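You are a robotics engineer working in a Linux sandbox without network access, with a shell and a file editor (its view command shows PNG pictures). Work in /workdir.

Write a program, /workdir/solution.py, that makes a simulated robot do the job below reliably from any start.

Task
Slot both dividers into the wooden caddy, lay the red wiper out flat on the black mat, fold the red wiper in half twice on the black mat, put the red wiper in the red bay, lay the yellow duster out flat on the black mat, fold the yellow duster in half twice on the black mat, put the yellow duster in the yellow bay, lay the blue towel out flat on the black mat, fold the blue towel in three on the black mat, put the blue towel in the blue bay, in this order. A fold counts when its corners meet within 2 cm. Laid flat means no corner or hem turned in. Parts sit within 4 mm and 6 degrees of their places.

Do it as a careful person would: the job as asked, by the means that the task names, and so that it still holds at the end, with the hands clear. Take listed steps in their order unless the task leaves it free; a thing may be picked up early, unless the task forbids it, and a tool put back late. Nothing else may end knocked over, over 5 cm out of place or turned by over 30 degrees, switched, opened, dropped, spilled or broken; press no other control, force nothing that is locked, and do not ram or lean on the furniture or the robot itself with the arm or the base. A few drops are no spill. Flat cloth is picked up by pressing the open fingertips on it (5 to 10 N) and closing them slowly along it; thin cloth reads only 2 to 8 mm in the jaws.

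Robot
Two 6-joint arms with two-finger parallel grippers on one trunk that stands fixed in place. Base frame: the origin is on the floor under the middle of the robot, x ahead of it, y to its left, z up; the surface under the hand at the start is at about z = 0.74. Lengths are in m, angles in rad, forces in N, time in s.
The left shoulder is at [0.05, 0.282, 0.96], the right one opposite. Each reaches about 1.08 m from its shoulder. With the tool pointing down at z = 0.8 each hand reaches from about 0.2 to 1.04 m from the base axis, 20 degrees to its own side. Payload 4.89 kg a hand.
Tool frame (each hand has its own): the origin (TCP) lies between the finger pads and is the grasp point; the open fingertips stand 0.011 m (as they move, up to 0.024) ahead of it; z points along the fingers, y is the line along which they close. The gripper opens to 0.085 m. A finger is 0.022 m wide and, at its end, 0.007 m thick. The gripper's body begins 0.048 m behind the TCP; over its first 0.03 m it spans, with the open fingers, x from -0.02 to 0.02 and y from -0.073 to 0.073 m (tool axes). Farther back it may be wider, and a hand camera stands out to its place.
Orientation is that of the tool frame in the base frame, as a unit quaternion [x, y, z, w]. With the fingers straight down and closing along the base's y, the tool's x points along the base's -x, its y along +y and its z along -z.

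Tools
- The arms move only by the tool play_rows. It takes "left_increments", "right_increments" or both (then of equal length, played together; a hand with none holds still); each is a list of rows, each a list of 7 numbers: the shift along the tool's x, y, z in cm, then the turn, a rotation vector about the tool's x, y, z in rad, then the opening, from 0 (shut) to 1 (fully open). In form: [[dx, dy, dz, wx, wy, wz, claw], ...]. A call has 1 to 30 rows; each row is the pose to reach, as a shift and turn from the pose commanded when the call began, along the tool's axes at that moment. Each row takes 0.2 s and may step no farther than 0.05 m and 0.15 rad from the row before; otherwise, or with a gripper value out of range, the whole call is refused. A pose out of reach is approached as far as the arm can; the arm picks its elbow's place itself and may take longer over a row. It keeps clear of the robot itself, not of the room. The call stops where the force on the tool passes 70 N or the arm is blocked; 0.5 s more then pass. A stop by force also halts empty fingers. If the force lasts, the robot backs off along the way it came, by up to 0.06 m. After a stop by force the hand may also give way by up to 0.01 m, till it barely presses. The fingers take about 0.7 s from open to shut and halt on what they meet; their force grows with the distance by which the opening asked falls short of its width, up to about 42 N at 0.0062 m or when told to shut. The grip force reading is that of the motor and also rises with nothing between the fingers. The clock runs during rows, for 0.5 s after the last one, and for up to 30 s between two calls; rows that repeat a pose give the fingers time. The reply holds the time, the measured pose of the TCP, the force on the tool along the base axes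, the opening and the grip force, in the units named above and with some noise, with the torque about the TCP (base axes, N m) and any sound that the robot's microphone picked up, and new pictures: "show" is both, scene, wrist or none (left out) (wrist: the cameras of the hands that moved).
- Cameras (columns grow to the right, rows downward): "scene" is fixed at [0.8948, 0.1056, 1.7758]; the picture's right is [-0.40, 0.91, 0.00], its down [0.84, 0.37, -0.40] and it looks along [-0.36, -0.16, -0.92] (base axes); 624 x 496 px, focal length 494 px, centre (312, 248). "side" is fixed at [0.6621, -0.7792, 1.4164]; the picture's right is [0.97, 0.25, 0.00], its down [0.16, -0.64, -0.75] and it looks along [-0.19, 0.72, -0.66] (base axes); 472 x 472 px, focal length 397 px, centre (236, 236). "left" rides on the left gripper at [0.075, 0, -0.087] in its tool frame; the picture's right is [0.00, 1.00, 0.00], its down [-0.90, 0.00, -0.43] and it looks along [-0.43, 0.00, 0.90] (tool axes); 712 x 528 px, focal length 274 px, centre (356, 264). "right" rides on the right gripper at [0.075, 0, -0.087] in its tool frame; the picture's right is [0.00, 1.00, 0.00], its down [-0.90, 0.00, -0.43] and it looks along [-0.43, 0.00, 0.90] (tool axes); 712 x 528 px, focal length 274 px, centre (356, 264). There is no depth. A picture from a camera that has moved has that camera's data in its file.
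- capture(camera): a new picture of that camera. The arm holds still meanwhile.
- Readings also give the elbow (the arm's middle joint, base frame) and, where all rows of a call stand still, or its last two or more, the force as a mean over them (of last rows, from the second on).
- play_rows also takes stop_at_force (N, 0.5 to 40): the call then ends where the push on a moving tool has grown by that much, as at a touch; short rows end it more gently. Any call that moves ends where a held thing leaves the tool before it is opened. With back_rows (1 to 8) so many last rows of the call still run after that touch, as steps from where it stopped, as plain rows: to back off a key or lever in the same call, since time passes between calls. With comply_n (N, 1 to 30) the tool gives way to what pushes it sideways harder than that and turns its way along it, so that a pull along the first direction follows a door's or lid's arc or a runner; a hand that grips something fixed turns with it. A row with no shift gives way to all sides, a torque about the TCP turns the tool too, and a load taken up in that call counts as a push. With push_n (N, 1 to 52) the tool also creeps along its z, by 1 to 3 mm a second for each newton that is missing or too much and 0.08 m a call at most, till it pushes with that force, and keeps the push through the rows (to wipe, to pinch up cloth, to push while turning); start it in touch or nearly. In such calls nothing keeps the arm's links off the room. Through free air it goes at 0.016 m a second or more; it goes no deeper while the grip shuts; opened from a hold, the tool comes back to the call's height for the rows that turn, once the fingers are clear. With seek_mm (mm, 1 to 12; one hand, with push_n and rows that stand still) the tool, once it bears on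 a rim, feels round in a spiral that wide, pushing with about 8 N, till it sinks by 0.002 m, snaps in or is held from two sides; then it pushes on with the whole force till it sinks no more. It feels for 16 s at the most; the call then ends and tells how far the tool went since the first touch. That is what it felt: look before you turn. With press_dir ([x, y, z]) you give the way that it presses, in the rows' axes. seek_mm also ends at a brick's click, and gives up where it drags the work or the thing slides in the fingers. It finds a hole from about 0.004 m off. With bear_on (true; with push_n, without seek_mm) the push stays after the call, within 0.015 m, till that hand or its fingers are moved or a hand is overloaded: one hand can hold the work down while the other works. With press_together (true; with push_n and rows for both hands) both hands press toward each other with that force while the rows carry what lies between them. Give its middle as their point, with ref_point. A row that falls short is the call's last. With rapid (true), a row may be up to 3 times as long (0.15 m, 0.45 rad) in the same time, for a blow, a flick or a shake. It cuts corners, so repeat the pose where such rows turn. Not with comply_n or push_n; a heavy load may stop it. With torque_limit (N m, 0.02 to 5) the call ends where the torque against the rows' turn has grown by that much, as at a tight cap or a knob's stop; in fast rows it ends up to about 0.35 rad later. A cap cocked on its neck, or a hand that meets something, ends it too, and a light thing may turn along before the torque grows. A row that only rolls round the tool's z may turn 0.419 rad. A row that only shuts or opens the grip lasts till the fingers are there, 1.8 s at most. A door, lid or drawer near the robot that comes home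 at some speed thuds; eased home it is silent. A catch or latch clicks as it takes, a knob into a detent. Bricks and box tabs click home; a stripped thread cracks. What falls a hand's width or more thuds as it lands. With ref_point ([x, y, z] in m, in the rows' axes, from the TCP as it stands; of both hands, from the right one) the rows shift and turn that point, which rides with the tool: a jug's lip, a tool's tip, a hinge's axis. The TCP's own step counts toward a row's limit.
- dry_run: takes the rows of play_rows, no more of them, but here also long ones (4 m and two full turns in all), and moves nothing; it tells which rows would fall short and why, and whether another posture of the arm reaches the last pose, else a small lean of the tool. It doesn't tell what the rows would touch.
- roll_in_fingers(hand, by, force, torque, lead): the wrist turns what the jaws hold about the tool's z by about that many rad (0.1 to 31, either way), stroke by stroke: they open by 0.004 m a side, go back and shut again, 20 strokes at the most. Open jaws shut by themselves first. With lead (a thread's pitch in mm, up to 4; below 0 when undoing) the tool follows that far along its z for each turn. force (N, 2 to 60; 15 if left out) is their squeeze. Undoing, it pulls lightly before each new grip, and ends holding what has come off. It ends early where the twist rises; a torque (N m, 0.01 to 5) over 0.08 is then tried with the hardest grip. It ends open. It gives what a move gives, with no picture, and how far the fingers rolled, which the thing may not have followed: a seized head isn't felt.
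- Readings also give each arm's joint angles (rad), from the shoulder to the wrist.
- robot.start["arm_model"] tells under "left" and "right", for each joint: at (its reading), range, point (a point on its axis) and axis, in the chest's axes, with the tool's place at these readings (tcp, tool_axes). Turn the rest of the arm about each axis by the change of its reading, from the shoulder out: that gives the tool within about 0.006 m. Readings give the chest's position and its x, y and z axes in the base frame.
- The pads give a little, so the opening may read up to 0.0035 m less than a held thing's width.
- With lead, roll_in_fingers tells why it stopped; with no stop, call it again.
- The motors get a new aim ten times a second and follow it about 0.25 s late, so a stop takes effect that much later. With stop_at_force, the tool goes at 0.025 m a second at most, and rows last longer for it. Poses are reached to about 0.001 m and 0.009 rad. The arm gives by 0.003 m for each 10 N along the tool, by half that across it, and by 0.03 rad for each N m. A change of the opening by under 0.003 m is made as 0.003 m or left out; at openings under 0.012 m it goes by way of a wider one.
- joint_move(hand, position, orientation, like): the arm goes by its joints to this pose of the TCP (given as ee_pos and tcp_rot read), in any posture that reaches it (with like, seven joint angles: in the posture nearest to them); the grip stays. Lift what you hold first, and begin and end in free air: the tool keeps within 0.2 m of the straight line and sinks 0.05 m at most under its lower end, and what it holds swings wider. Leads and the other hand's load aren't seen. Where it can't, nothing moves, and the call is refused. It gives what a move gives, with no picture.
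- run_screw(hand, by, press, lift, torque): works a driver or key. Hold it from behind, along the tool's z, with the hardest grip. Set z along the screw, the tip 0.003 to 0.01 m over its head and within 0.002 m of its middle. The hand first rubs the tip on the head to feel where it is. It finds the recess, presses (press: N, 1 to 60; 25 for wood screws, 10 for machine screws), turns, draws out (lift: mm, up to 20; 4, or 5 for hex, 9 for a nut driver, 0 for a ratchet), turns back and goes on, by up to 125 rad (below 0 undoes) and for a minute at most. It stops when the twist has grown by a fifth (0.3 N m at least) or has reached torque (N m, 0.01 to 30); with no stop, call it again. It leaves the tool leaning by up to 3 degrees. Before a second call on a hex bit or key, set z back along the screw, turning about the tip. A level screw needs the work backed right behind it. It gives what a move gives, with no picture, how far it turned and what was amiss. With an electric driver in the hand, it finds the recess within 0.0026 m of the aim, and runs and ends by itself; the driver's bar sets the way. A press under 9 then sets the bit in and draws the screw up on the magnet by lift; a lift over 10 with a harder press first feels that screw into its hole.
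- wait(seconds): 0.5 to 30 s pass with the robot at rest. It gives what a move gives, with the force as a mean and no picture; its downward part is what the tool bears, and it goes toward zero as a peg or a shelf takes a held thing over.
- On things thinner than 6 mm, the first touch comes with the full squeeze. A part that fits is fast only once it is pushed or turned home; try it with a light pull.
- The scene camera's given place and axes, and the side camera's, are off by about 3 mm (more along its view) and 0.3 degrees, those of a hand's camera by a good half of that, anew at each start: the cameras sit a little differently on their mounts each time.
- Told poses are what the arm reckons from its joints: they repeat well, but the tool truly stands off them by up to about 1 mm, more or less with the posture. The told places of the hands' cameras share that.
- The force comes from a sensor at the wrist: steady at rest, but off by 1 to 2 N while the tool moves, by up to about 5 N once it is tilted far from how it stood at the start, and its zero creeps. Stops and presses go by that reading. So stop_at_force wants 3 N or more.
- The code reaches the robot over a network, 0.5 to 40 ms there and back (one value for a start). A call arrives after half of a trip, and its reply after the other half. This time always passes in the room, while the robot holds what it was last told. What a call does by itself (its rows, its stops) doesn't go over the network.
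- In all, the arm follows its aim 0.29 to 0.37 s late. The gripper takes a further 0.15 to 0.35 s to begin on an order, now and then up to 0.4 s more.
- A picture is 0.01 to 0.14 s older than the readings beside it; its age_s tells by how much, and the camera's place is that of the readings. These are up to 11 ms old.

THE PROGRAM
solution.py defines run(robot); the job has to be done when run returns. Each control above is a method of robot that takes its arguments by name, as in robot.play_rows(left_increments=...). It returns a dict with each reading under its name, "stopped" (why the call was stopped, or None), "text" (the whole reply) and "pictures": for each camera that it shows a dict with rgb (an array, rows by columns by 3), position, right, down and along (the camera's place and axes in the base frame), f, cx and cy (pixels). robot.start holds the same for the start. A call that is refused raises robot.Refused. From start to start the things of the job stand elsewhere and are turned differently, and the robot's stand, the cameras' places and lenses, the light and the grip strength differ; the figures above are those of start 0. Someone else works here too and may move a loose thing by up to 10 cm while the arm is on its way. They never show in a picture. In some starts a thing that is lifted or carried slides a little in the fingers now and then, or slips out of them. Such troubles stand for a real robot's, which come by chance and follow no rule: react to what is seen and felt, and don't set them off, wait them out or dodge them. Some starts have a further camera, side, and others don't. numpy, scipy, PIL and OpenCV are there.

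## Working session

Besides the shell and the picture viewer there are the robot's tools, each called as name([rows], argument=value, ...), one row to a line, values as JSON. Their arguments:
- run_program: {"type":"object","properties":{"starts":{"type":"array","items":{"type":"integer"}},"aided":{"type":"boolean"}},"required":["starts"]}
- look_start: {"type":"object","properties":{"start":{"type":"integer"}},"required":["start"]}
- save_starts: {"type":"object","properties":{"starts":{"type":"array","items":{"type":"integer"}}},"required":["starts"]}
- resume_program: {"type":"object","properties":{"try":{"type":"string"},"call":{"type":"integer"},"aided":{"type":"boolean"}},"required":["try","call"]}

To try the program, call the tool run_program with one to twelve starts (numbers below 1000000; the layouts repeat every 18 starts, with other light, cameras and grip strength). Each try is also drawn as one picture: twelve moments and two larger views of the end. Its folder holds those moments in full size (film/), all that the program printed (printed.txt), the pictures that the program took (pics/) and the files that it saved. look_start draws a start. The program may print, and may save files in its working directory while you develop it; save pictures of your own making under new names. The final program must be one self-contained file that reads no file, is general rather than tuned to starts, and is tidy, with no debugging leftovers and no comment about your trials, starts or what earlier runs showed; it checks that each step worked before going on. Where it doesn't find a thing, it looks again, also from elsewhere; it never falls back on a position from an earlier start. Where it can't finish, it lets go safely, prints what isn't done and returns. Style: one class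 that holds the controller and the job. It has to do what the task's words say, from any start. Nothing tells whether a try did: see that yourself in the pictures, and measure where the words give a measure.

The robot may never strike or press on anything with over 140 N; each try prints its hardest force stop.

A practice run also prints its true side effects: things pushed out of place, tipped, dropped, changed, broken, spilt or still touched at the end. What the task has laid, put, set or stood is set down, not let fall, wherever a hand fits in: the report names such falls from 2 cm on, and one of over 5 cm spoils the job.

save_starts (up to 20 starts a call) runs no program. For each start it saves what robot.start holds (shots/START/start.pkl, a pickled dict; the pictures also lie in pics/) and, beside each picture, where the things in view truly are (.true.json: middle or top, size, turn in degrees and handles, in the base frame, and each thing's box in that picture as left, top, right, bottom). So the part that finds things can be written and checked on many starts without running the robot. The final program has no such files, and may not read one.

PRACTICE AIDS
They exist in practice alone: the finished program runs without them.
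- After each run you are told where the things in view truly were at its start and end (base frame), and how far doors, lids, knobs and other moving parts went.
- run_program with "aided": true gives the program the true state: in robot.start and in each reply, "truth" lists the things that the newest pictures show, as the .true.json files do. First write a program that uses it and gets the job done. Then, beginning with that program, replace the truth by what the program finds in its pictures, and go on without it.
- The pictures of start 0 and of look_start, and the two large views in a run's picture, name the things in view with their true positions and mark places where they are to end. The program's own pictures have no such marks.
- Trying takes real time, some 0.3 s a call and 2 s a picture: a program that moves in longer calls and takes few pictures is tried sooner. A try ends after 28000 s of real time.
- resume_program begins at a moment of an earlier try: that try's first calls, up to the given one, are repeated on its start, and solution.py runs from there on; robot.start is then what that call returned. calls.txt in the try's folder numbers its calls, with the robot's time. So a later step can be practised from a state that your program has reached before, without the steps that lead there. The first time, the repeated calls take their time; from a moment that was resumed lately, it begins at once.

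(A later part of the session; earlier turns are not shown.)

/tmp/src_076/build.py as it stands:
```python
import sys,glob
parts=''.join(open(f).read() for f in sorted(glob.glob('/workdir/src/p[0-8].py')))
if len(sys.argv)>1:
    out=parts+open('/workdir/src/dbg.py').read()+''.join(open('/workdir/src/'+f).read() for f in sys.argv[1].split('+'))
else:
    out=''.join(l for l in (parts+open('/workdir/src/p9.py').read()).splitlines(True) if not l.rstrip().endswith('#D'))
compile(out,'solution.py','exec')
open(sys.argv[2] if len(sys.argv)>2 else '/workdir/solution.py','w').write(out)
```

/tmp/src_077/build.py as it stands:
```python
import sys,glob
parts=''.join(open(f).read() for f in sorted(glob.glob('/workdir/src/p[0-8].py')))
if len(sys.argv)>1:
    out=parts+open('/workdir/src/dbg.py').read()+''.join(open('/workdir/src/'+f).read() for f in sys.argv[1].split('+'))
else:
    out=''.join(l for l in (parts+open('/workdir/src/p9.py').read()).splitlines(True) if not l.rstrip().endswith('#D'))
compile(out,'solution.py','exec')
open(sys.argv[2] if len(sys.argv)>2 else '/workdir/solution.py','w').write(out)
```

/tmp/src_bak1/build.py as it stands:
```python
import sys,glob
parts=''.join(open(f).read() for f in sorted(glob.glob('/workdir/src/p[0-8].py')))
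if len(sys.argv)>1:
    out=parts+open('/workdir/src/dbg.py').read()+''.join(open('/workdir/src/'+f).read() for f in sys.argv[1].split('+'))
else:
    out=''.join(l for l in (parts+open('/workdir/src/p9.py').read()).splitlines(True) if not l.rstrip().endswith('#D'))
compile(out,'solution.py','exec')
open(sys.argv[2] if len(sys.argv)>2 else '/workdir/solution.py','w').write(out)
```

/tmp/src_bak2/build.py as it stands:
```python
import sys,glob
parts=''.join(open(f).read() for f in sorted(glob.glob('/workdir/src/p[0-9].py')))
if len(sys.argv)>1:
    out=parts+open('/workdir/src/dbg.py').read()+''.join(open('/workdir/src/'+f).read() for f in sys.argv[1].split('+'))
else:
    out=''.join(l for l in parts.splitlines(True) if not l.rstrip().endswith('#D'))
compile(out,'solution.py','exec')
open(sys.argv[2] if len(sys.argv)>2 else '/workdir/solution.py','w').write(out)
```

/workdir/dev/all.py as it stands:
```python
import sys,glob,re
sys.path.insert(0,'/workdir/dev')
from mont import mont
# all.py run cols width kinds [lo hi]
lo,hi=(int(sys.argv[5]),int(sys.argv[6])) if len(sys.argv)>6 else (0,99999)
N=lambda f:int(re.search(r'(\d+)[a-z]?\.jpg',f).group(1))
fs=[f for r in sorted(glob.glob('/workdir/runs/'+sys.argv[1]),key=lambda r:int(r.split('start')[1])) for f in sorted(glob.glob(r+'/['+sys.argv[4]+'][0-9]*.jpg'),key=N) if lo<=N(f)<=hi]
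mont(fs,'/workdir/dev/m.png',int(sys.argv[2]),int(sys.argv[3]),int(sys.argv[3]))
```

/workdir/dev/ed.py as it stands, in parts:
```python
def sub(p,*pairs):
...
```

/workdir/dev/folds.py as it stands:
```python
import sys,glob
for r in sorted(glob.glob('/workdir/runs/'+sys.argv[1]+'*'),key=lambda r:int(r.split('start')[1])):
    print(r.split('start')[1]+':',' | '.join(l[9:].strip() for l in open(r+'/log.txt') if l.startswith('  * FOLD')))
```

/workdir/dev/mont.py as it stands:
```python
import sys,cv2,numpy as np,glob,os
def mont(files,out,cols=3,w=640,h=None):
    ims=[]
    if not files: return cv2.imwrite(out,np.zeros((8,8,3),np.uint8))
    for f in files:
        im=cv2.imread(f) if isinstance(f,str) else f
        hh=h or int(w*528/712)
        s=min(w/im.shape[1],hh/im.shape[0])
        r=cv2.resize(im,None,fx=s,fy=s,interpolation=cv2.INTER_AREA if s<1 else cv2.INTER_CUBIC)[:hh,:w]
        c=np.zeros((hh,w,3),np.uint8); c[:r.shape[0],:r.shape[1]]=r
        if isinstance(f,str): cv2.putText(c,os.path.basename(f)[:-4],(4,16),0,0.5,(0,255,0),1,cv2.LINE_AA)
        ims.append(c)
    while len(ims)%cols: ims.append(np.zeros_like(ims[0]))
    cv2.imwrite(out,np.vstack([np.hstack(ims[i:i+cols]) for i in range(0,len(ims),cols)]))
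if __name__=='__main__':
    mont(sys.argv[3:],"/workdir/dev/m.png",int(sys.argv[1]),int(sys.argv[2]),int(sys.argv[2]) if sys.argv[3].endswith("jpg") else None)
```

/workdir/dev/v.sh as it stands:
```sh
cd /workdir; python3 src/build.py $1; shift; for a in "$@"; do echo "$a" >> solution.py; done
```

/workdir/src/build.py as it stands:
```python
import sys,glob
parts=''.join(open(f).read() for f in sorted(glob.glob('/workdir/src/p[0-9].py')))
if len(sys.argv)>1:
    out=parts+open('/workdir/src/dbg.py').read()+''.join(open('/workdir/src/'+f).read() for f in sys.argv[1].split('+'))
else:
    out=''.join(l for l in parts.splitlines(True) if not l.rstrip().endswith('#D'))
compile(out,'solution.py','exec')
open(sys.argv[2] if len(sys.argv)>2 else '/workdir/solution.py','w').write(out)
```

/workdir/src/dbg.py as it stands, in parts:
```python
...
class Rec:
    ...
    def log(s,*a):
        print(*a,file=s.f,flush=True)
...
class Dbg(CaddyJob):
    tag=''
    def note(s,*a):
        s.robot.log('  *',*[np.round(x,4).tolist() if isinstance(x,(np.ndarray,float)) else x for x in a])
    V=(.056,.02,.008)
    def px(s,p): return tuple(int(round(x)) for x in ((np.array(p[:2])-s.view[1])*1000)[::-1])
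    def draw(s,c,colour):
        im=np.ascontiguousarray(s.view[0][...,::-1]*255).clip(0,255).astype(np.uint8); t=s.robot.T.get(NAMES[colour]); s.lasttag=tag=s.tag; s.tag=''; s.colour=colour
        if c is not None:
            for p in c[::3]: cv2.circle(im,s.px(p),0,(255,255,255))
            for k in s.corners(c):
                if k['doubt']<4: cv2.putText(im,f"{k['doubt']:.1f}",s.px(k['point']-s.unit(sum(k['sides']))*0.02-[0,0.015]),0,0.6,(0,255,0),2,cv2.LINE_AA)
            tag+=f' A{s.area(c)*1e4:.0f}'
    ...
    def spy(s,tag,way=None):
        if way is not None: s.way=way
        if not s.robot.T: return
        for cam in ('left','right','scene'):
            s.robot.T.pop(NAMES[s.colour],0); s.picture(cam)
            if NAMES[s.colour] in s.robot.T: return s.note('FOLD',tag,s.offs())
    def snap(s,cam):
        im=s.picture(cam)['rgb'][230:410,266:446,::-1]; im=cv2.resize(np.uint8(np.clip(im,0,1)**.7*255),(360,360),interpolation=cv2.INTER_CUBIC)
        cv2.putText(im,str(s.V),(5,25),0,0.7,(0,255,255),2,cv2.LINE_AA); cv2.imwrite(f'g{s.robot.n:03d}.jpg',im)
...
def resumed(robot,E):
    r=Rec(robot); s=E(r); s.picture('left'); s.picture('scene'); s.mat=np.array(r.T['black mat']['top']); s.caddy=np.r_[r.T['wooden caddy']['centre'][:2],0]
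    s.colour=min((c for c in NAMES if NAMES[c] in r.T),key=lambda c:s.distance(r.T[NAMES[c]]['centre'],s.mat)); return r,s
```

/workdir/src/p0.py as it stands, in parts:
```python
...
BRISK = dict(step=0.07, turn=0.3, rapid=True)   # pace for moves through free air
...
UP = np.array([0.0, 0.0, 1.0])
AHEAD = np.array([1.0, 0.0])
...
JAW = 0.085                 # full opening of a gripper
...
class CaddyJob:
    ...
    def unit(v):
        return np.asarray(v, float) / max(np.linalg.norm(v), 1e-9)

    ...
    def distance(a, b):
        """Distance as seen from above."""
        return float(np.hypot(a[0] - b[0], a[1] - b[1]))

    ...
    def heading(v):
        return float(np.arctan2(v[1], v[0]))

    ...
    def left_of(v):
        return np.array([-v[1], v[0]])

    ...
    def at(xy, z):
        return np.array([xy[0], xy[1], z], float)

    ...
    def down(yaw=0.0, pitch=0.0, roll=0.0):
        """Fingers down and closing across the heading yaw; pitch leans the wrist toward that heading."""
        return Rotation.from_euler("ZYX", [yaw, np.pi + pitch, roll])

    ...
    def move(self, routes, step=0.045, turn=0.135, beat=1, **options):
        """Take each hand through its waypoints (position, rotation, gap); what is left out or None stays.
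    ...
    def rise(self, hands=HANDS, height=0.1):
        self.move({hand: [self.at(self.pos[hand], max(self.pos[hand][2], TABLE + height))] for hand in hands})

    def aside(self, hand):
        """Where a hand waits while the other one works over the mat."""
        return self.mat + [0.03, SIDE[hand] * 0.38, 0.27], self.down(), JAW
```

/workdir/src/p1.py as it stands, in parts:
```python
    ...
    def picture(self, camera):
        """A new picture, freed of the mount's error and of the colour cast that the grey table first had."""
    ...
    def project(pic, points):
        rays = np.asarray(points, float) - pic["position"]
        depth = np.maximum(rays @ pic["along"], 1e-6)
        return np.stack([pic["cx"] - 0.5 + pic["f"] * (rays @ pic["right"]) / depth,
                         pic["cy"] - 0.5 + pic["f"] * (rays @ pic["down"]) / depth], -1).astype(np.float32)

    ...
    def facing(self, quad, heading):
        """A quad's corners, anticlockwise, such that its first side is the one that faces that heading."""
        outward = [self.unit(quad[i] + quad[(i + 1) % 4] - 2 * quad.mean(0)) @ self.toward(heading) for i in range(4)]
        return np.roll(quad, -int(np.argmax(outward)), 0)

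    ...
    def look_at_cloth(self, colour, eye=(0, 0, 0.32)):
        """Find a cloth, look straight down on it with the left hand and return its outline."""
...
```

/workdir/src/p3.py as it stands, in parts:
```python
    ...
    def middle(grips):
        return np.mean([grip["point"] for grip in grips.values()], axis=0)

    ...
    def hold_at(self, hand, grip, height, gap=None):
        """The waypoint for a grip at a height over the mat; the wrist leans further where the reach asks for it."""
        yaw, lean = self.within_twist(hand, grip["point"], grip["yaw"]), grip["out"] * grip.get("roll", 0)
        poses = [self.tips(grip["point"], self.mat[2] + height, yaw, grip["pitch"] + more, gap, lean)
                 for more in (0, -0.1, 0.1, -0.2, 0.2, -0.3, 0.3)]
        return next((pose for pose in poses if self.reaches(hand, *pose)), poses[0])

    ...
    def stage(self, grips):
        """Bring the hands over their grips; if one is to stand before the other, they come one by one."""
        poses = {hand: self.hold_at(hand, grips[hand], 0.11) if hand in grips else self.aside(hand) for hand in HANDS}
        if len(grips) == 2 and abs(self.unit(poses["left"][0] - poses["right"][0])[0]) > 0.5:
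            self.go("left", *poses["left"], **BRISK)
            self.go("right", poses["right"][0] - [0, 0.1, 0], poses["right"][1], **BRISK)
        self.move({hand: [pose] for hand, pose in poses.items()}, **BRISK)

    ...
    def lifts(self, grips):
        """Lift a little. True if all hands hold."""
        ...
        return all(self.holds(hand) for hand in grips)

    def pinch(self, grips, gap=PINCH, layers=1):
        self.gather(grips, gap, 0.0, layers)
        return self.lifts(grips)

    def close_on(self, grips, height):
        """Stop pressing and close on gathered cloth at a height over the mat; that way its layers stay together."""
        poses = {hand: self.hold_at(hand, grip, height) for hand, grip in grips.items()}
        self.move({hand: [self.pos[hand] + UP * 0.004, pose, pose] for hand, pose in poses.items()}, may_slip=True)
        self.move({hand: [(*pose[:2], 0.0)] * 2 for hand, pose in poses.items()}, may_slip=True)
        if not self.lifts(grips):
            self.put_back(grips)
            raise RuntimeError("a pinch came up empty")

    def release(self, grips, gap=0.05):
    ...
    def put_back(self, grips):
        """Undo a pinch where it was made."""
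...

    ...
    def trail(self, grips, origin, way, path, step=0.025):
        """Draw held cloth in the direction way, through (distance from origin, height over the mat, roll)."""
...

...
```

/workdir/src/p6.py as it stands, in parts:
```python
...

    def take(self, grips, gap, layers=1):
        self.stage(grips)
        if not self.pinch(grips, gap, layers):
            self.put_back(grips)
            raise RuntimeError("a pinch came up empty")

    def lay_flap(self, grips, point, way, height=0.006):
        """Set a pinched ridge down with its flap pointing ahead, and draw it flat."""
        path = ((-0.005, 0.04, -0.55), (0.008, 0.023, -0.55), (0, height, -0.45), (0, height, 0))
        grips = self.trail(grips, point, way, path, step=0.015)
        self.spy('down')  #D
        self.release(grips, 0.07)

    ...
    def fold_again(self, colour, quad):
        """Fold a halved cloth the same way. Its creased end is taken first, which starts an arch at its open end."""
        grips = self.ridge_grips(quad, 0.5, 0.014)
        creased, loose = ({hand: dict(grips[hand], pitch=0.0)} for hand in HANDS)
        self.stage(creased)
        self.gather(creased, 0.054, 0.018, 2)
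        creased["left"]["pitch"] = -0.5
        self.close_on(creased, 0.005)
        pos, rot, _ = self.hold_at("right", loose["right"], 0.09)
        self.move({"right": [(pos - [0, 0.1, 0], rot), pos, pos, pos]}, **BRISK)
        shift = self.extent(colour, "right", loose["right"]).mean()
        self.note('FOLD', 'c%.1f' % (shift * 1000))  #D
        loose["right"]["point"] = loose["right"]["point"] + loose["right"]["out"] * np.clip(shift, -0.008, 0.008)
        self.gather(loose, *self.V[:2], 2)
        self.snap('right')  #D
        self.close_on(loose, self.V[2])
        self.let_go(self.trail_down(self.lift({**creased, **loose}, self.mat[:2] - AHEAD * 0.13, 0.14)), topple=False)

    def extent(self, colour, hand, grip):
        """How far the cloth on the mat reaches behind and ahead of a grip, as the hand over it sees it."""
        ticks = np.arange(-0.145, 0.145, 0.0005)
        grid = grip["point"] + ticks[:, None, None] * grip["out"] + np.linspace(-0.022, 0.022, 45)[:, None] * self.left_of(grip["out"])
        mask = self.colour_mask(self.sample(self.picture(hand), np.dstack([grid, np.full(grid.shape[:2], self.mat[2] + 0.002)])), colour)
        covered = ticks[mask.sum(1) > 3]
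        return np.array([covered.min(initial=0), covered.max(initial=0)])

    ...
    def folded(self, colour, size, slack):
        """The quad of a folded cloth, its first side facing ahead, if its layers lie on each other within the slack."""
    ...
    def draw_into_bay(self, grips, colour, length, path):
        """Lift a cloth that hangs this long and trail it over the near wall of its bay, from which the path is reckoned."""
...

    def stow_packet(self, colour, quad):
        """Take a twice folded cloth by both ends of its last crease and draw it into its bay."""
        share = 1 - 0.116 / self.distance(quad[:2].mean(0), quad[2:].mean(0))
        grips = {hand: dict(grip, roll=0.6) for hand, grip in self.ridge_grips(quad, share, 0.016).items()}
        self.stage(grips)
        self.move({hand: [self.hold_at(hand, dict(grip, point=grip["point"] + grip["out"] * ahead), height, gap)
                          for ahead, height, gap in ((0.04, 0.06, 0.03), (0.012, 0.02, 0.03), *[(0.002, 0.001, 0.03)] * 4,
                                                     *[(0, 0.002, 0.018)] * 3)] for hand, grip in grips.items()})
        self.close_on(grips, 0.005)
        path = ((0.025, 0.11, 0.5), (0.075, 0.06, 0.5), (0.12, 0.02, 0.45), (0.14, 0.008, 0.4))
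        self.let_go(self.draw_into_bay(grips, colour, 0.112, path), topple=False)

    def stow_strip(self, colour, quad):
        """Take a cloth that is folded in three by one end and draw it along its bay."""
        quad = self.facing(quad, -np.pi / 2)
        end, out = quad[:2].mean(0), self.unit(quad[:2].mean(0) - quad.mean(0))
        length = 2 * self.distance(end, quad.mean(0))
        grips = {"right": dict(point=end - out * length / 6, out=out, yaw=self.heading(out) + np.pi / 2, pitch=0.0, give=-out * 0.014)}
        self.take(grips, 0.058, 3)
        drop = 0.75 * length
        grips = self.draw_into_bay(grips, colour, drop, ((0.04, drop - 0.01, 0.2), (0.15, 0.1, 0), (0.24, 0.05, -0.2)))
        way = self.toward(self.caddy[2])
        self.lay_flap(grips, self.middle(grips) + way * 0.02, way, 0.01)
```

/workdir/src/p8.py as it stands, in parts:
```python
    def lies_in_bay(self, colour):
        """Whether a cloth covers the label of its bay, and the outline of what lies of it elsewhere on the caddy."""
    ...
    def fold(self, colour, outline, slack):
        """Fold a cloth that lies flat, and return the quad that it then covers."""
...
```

```bash
cd /workdir && cat > src/x108.py <<'E'
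V=(.056,.037,.008); RB=0.; RR=.4; GAP=.036
class E(Dbg):
    def profile(s,p):
        s.move({'left':[s.aside('left')]},**BRISK)
        s.move({'right':[(s.at(p,.9),s.down(np.pi/2,-1.0),JAW)]+[s.at(p,.81)]*3}); im=s.picture('right')['rgb'][100:460,176:536,::-1]; s.rise(height=.2)
        cv2.imwrite(f'g{s.robot.n:03d}.jpg',np.uint8(np.clip(im,0,1)**.7*255)[::-1,::-1])
    def let_go(s,grips,topple=True):
        if not topple and len(grips)==2:
            s.spy('land'); grips=s.trail(grips,s.middle(grips),AHEAD,[(0,.005,RB)]*2)
        Dbg.let_go(s,grips,topple)
    def stow_packet(s,colour,quad):
        s.profile(quad[0]+[-.01,.0])
        out=-s.left_of(s.unit(quad[1]-quad[0])); rear=quad[2:].mean(0); L=s.distance(quad[:2].mean(0),rear)
        g=dict(point=quad[:2].mean(0)-out*np.clip(L-.114,.004,.015),out=out,yaw=s.heading(out)+np.pi/2,pitch=0.,roll=RR); grips={'right':g}
        s.stage(grips)
        s.move({'right':[s.hold_at('right',dict(g,point=g['point']+out*a),z,gap) for a,z,gap in ((.04,.06,GAP),(.012,.012,GAP),(.01,.0005,GAP),(.01,.0005,GAP),*[(0.002,.0005,GAP)]*2,*[(0,.001,.018)]*3)]})
        s.snap('right'); s.close_on(grips,.004); s.snap('right')
        path = ((0.02, 0.11, 0.5), (0.07, 0.06, 0.5), (0.11, 0.02, 0.45), (0.13, 0.008, 0.35))
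        s.let_go(s.draw_into_bay(grips,colour,0.112,path),topple=False)
def run(robot):
    r,s=resumed(robot,E); c=s.colour; side=.255; s.V=V
    try:
        s.fold_again(c,s.facing(s.folded(c,(side,side/2),1),np.pi/2))
        s.stow_packet(c,s.folded(c,(.127,.127),1)); s.lies_in_bay(c)
    except Exception: r.log(traceback.format_exc())
E
sh dev/v.sh x108.py
```

```text
(no output)
```

resume_program(try="078_start9", call=95, aided=true)

```text
start 9: the program ran to its end; ended at 237 s after 49 calls; force stops 0; side effects: none; picture: runs/108_start9/film.png
truly, at the start (base frame, m): long divider middle [0.884, -0.261, 0.772], turned -75.0 degrees; short divider middle [0.845, -0.272, 0.772], turned -75.0 degrees; red wiper middle [0.755, 0.108, 0.756], its own corners [[0.705, 0.199, 0.759], [0.694, 0.117, 0.741], [0.8, 0.088, 0.741], [0.738, 0.187, 0.745]], 21% lying open; black mat top [0.512, 0.075, 0.744], turned -90.0 degrees; red bay top [0.472, -0.205, 0.746], turned -90.0 degrees; yellow duster middle [0.954, 0.109, 0.756], its own corners [[0.992, 0.213, 0.743], [0.954, 0.131, 0.74], [0.879, 0.003, 0.741], [0.961, 0.138, 0.777]], 23% lying open; yellow bay top [0.662, -0.205, 0.746], turned -90.0 degrees; blue towel middle [0.748, 0.371, 0.756], its own corners [[0.781, 0.459, 0.741], [0.807, 0.351, 0.742], [0.753, 0.256, 0.744], [0.641, 0.367, 0.741]], 29% lying open; blue bay top [0.567, -0.36, 0.746], turned -90.0 degrees; wooden caddy middle [0.567, -0.275, 0.762], turned -90.0 degrees; red scrap tray middle [0.727, 0.515, 0.756], turned -90.0 degrees; divider rest middle [0.864, -0.267, 0.752], turned -75.0 degrees
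truly, at the end (base frame, m): long divider middle [0.884, -0.261, 0.772], turned -75.0 degrees; short divider middle [0.845, -0.272, 0.772], turned -75.0 degrees; red wiper middle [0.457, -0.206, 0.75], its own corners [[0.4, -0.267, 0.747], [0.391, -0.262, 0.748], [0.388, -0.261, 0.748], [0.396, -0.264, 0.753]], 27% lying open; black mat top [0.512, 0.075, 0.744], turned -90.0 degrees; red bay top [0.472, -0.205, 0.746], turned -90.0 degrees; yellow duster middle [0.954, 0.109, 0.756], its own corners [[0.992, 0.213, 0.743], [0.954, 0.131, 0.74], [0.879, 0.003, 0.741], [0.961, 0.138, 0.777]], 23% lying open; yellow bay top [0.662, -0.206, 0.746], turned -90.0 degrees; blue towel middle [0.748, 0.371, 0.756], its own corners [[0.781, 0.459, 0.741], [0.807, 0.351, 0.742], [0.753, 0.256, 0.744], [0.641, 0.367, 0.741]], 29% lying open; blue bay top [0.567, -0.361, 0.746], turned -90.0 degrees; wooden caddy middle [0.567, -0.275, 0.762], turned -90.0 degrees; red scrap tray middle [0.727, 0.515, 0.756], turned -90.0 degrees; blue impeller middle [0.677, 0.64, 0.758], turned -78.0 degrees; cracked impeller middle [0.787, 0.64, 0.758], turned -90.0 degrees
```

resume_program(try="078_start1", call=72, aided=true)

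```text
start 1: the program ran to its end; ended at 200 s after 50 calls; force stops 0; side effects: none; picture: runs/109_start1/film.png
truly, at the start (base frame, m): long divider middle [0.806, -0.235, 0.772], turned -95.0 degrees; short divider middle [0.766, -0.232, 0.772], turned -95.0 degrees; red wiper middle [0.73, -0.007, 0.757], its own corners [[0.682, 0.086, 0.741], [0.691, -0.011, 0.741], [0.792, -0.046, 0.741], [0.757, 0.059, 0.741]], 25% lying open; black mat top [0.462, 0.025, 0.744], turned -90.0 degrees; red bay top [0.422, -0.255, 0.746], turned -90.0 degrees; yellow duster middle [0.959, 0.036, 0.754], its own corners [[0.949, 0.148, 0.745], [0.959, 0.052, 0.741], [0.945, -0.09, 0.741], [1.03, 0.049, 0.741]], 26% lying open; yellow bay top [0.612, -0.255, 0.746], turned -90.0 degrees; blue towel middle [0.72, 0.284, 0.754], its own corners [[0.732, 0.382, 0.741], [0.773, 0.289, 0.741], [0.73, 0.195, 0.741], [0.595, 0.231, 0.741]], 33% lying open; blue bay top [0.517, -0.41, 0.746], turned -90.0 degrees; wooden caddy middle [0.517, -0.325, 0.762], turned -90.0 degrees; divider rest middle [0.786, -0.234, 0.752], turned -95.0 degrees
truly, at the end (base frame, m): long divider middle [0.806, -0.235, 0.772], turned -94.0 degrees; short divider middle [0.766, -0.232, 0.772], turned -95.0 degrees; red wiper middle [0.73, -0.007, 0.757], its own corners [[0.682, 0.086, 0.741], [0.691, -0.011, 0.741], [0.792, -0.046, 0.741], [0.757, 0.059, 0.741]], 25% lying open; black mat top [0.462, 0.025, 0.744], turned -90.0 degrees; red bay top [0.422, -0.256, 0.746], turned -90.0 degrees; yellow duster middle [0.6, -0.251, 0.751], its own corners [[0.56, -0.316, 0.747], [0.54, -0.308, 0.747], [0.538, -0.313, 0.749], [0.543, -0.314, 0.75]], 25% lying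 open; yellow bay top [0.612, -0.256, 0.746], turned -90.0 degrees; blue towel middle [0.72, 0.284, 0.754], its own corners [[0.732, 0.382, 0.741], [0.773, 0.289, 0.741], [0.73, 0.195, 0.741], [0.595, 0.231, 0.741]], 33% lying open; blue bay top [0.517, -0.411, 0.746], turned -90.0 degrees; wooden caddy middle [0.517, -0.325, 0.762], turned -90.0 degrees; red scrap tray middle [0.677, 0.465, 0.756], turned -90.0 degrees; blue impeller middle [0.627, 0.59, 0.758], turned -78.0 degrees; divider rest middle [0.786, -0.234, 0.752], turned -95.0 degrees; cracked impeller middle [0.737, 0.59, 0.758], turned -90.0 degrees; short stitching lock middle [0.672, -0.64, 0.748], turned -96.0 degrees
```

```bash
cd /workdir; for n in 108 109; do python3 dev/folds.py $n; tail -2 runs/$n*/log.txt | cut -c1-100; done; python3 dev/all.py '10[89]*' 7 280 fg
```

```text
9: Q257/129/257/128 a3 L2,-2 R5,-1 h10 | c1.0 | air -6,3 6,-6 8,-3 -8,7 | land -9,2 8,-7 9,-2 -7,6 =20 h31 | down -10,2 8,-6 8,-2 -6,6 =19 h33 | Q126/132/131/140 a6 o3.2 o4.0 -9,4 7,-6 8,-2 -5,6 =19 h24 | air -3,4 4,0 6,-3 -6,0 | down -6,4 3,-2 6,-2 -3,0 =13 h21 | BAY o2.8 -6,4 3,-2 6,-2 -2,0 =13 h21
#49 237.2 capture{'camera': 'right'}
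  * FOLD BAY o2.8 -6,4 3,-2 6,-2 -2,0 =13 h21
1: Q256/129/252/126 a3 L0,-1 R2,3 h9 | c1.0 | air -2,2 0,-2 4,-2 -4,2 | land -4,2 0,-2 5,-2 -2,2 =10 h24 | down -6,5 0,-1 6,-2 2,-1 =14 h24 | Q126/128/130/132 a2 o3.2 o2.9 -7,4 0,-2 6,-2 1,-1 =15 h14 | air 0,4 2,-4 3,0 -4,0 | down -15,3 5,-5 8,0 3,1 =23 h20 | BAY o2.9 -15,3 5,-5 7,0 2,1 =22 h23
#50 200.4 capture{'camera': 'right'}
  * FOLD BAY o2.9 -15,3 5,-5 7,0 2,1 =22 h23
```

View /workdir/dev/m.png

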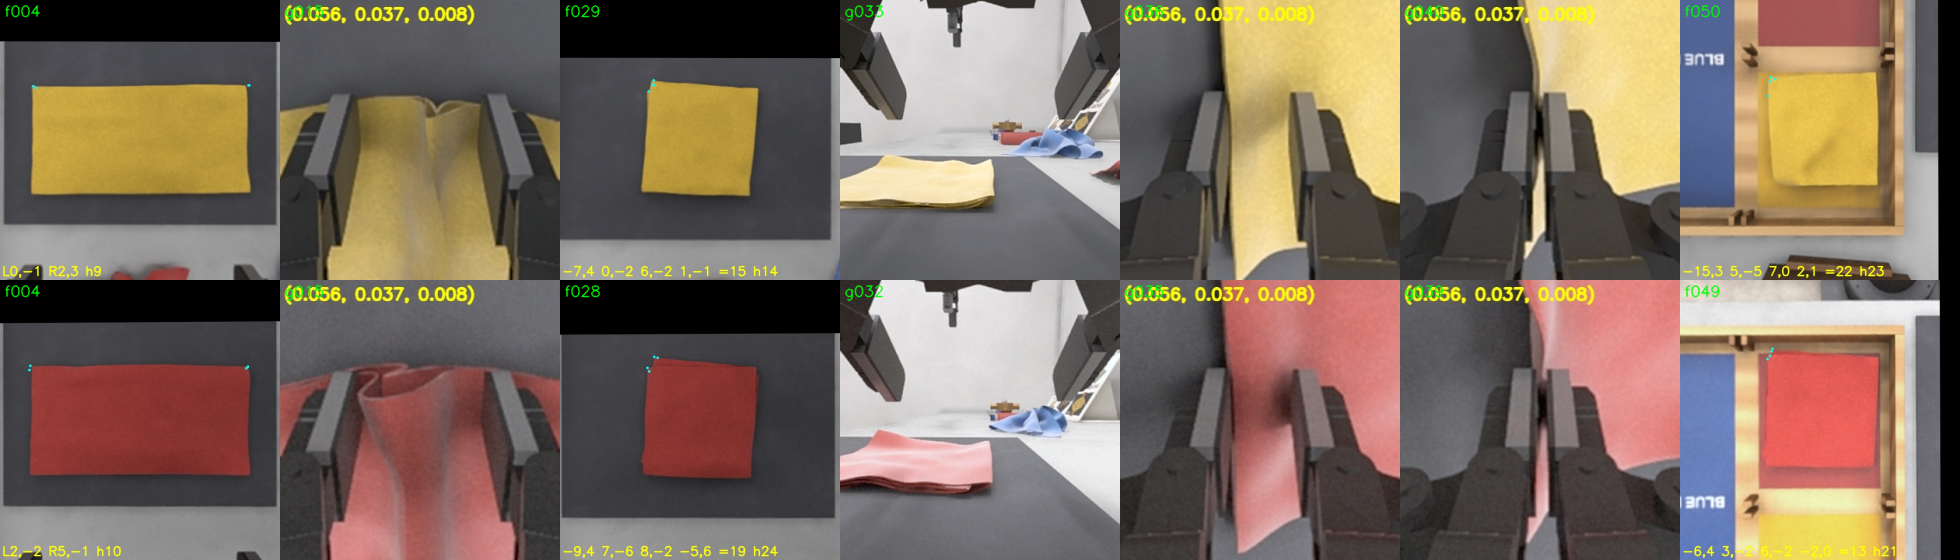

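```bash
cd /workdir; python3 - <<'E'
import sys; sys.path.insert(0,'dev')
from ed import sub
sub('p6.py',('''    def stow_packet(''','''    def stow_strip('''),'''    def stow_packet(self, colour, quad):
        path = ((0.02, 0.105, 0.5), (0.07, 0.06, 0.5), (0.115, 0.022, 0.45), (0.138, 0.009, 0.3))
        self.let_go(self.draw_into_bay(self.scoop(quad), colour, 0.112, path), topple=False)

''','''    def extent(''','''    def scoop(self, quad):
        """Slip a finger under the middle of a folded cloth's last crease, which faces ahead, and take hold of it."""
        nose, out = quad[:2].mean(0), -self.left_of(self.unit(quad[1] - quad[0]))
        nose = nose - out * np.clip(self.distance(nose, quad[2:].mean(0)) - 0.114, 0.004, 0.015)
        for roll, deeper in ((0.4, 0), (0.25, 0.006), (0.12, 0.012)):
            grip = dict(point=nose - out * deeper, out=out, yaw=self.heading(out) + np.pi / 2, pitch=0.0, roll=roll)
            path = [(0.04, 0.06, 0.036), (0.012, 0.012, 0.036), *[(0.01, 0.0005, 0.036)] * 2,
                    *[(0.002, 0.0005, 0.036)] * 2, *[(0, 0.001, 0.018)] * 3]
            self.stage({"right": grip})
            self.move({"right": [self.hold_at("right", dict(grip, point=grip["point"] + out * ahead), height, gap)
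                                 for ahead, height, gap in path]})
            if self.close_on({"right": grip}, 0.004):
                return {"right": grip}
        raise RuntimeError("the folded cloth cannot be taken up")

    def extent(''',
'''        self.close_on(creased, 0.005)
''','''        self.check_hold(creased, self.close_on(creased, 0.005))
''','''        self.close_on(loose, self.V[2])
''','''        self.check_hold(loose, self.close_on(loose, self.V[2]))
''',('''    def take(''','''    def lay_flap('''),'''    def check_hold(self, grips, holding):
        if not holding:
            self.put_back(grips)
            raise RuntimeError("a pinch came up empty")

    def take(self, grips, gap, layers=1):
        self.stage(grips)
        self.check_hold(grips, self.pinch(grips, gap, layers))

''')
sub('p3.py','''        if not self.lifts(grips):
            self.put_back(grips)
            raise RuntimeError("a pinch came up empty")
''','''        return self.lifts(grips)
''')
sub('dbg.py','V=(.056,.02,.008)','V=(.056,.037,.008)')
E
grep -n -B3 "RES flat" runs/102_start30/log.txt | cut -c1-120 | head; grep -B6 "RES flat" runs/102_start30/log.txt | grep "^#" | cut -c1-60
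cat > src/x110.py <<'E'
class E(Dbg):
    def profile(s,p):
        s.move({'left':[s.aside('left')]},**BRISK)
        s.move({'right':[(s.at(p,.93),s.down(np.pi/2,-.9),JAW)]+[s.at(p,.85)]*3}); im=s.picture('right')['rgb'][100:460,176:536,::-1]; s.rise(height=.2)
        cv2.imwrite(f'g{s.robot.n:03d}.jpg',np.uint8(np.clip(im,0,1)**.7*255)[::-1,::-1])
    def spy(s,tag):
        Dbg.spy(s,tag); p=s.picture('scene'); c=s.project(p,s.pos['right']-UP*.08).astype(int); im=np.pad(p['rgb'],((90,90),(90,90),(0,0)))[c[1]:c[1]+180,c[0]:c[0]+180,::-1]
        cv2.imwrite(f'g{s.robot.n:03d}.jpg',cv2.resize(np.uint8(np.clip(im,0,1)*255),(360,360),interpolation=cv2.INTER_CUBIC))
def run(robot):
    r,s=resumed(robot,E); c=s.colour
    try:
        q=s.fold(c,s.look_at_cloth(c),1); s.profile(q[0]+[-.04,0]); s.stow_strip(c,q); s.note('RES',s.lies_in_bay(c))
    except Exception: r.log(traceback.format_exc())
E
sh dev/v.sh x110.py
```

```text
128-  * truth blue 0.99 0.755 [[0.642, 0.171, 0.745], [0.385, 0.188, 0.746], [0.371, -0.083, 0.751], [0.624, -0.102, 0.7
129-  * SEE blue  A705 99%
130-  * FLAT [4, 0, 4, 4, 1, 6] [3, 1, 2, 1] 2
131:  * RES flat 176
#95 173.6  | L [0.4035,0.1665,0.8837] F[-0.2,-0.2,-0.6] o34.
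#96 176.3 {'rapid': True} | L [0.5122,0.0263,1.0601] F[0.0,-
#97 176.3 capture{'camera': 'left'}
```

```bash
cd /workdir; cat src/x110.py; wc -l src/p*.py
```

```text
class E(Dbg):
    def profile(s,p):
        s.move({'left':[s.aside('left')]},**BRISK)
        s.move({'right':[(s.at(p,.93),s.down(np.pi/2,-.9),JAW)]+[s.at(p,.85)]*3}); im=s.picture('right')['rgb'][100:460,176:536,::-1]; s.rise(height=.2)
        cv2.imwrite(f'g{s.robot.n:03d}.jpg',np.uint8(np.clip(im,0,1)**.7*255)[::-1,::-1])
    def spy(s,tag):
        Dbg.spy(s,tag); p=s.picture('scene'); c=s.project(p,s.pos['right']-UP*.08).astype(int); im=np.pad(p['rgb'],((90,90),(90,90),(0,0)))[c[1]:c[1]+180,c[0]:c[0]+180,::-1]
        cv2.imwrite(f'g{s.robot.n:03d}.jpg',cv2.resize(np.uint8(np.clip(im,0,1)*255),(360,360),interpolation=cv2.INTER_CUBIC))
def run(robot):
    r,s=resumed(robot,E); c=s.colour
    try:
        q=s.fold(c,s.look_at_cloth(c),1); s.profile(q[0]+[-.04,0]); s.stow_strip(c,q); s.note('RES',s.lies_in_bay(c))
    except Exception: r.log(traceback.format_exc())
  236 src/p0.py
  161 src/p1.py
  315 src/p2.py
  173 src/p3.py
  123 src/p4.py
  238 src/p5.py
  165 src/p6.py
   63 src/p8.py
   25 src/p9.py
 1499 total
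```

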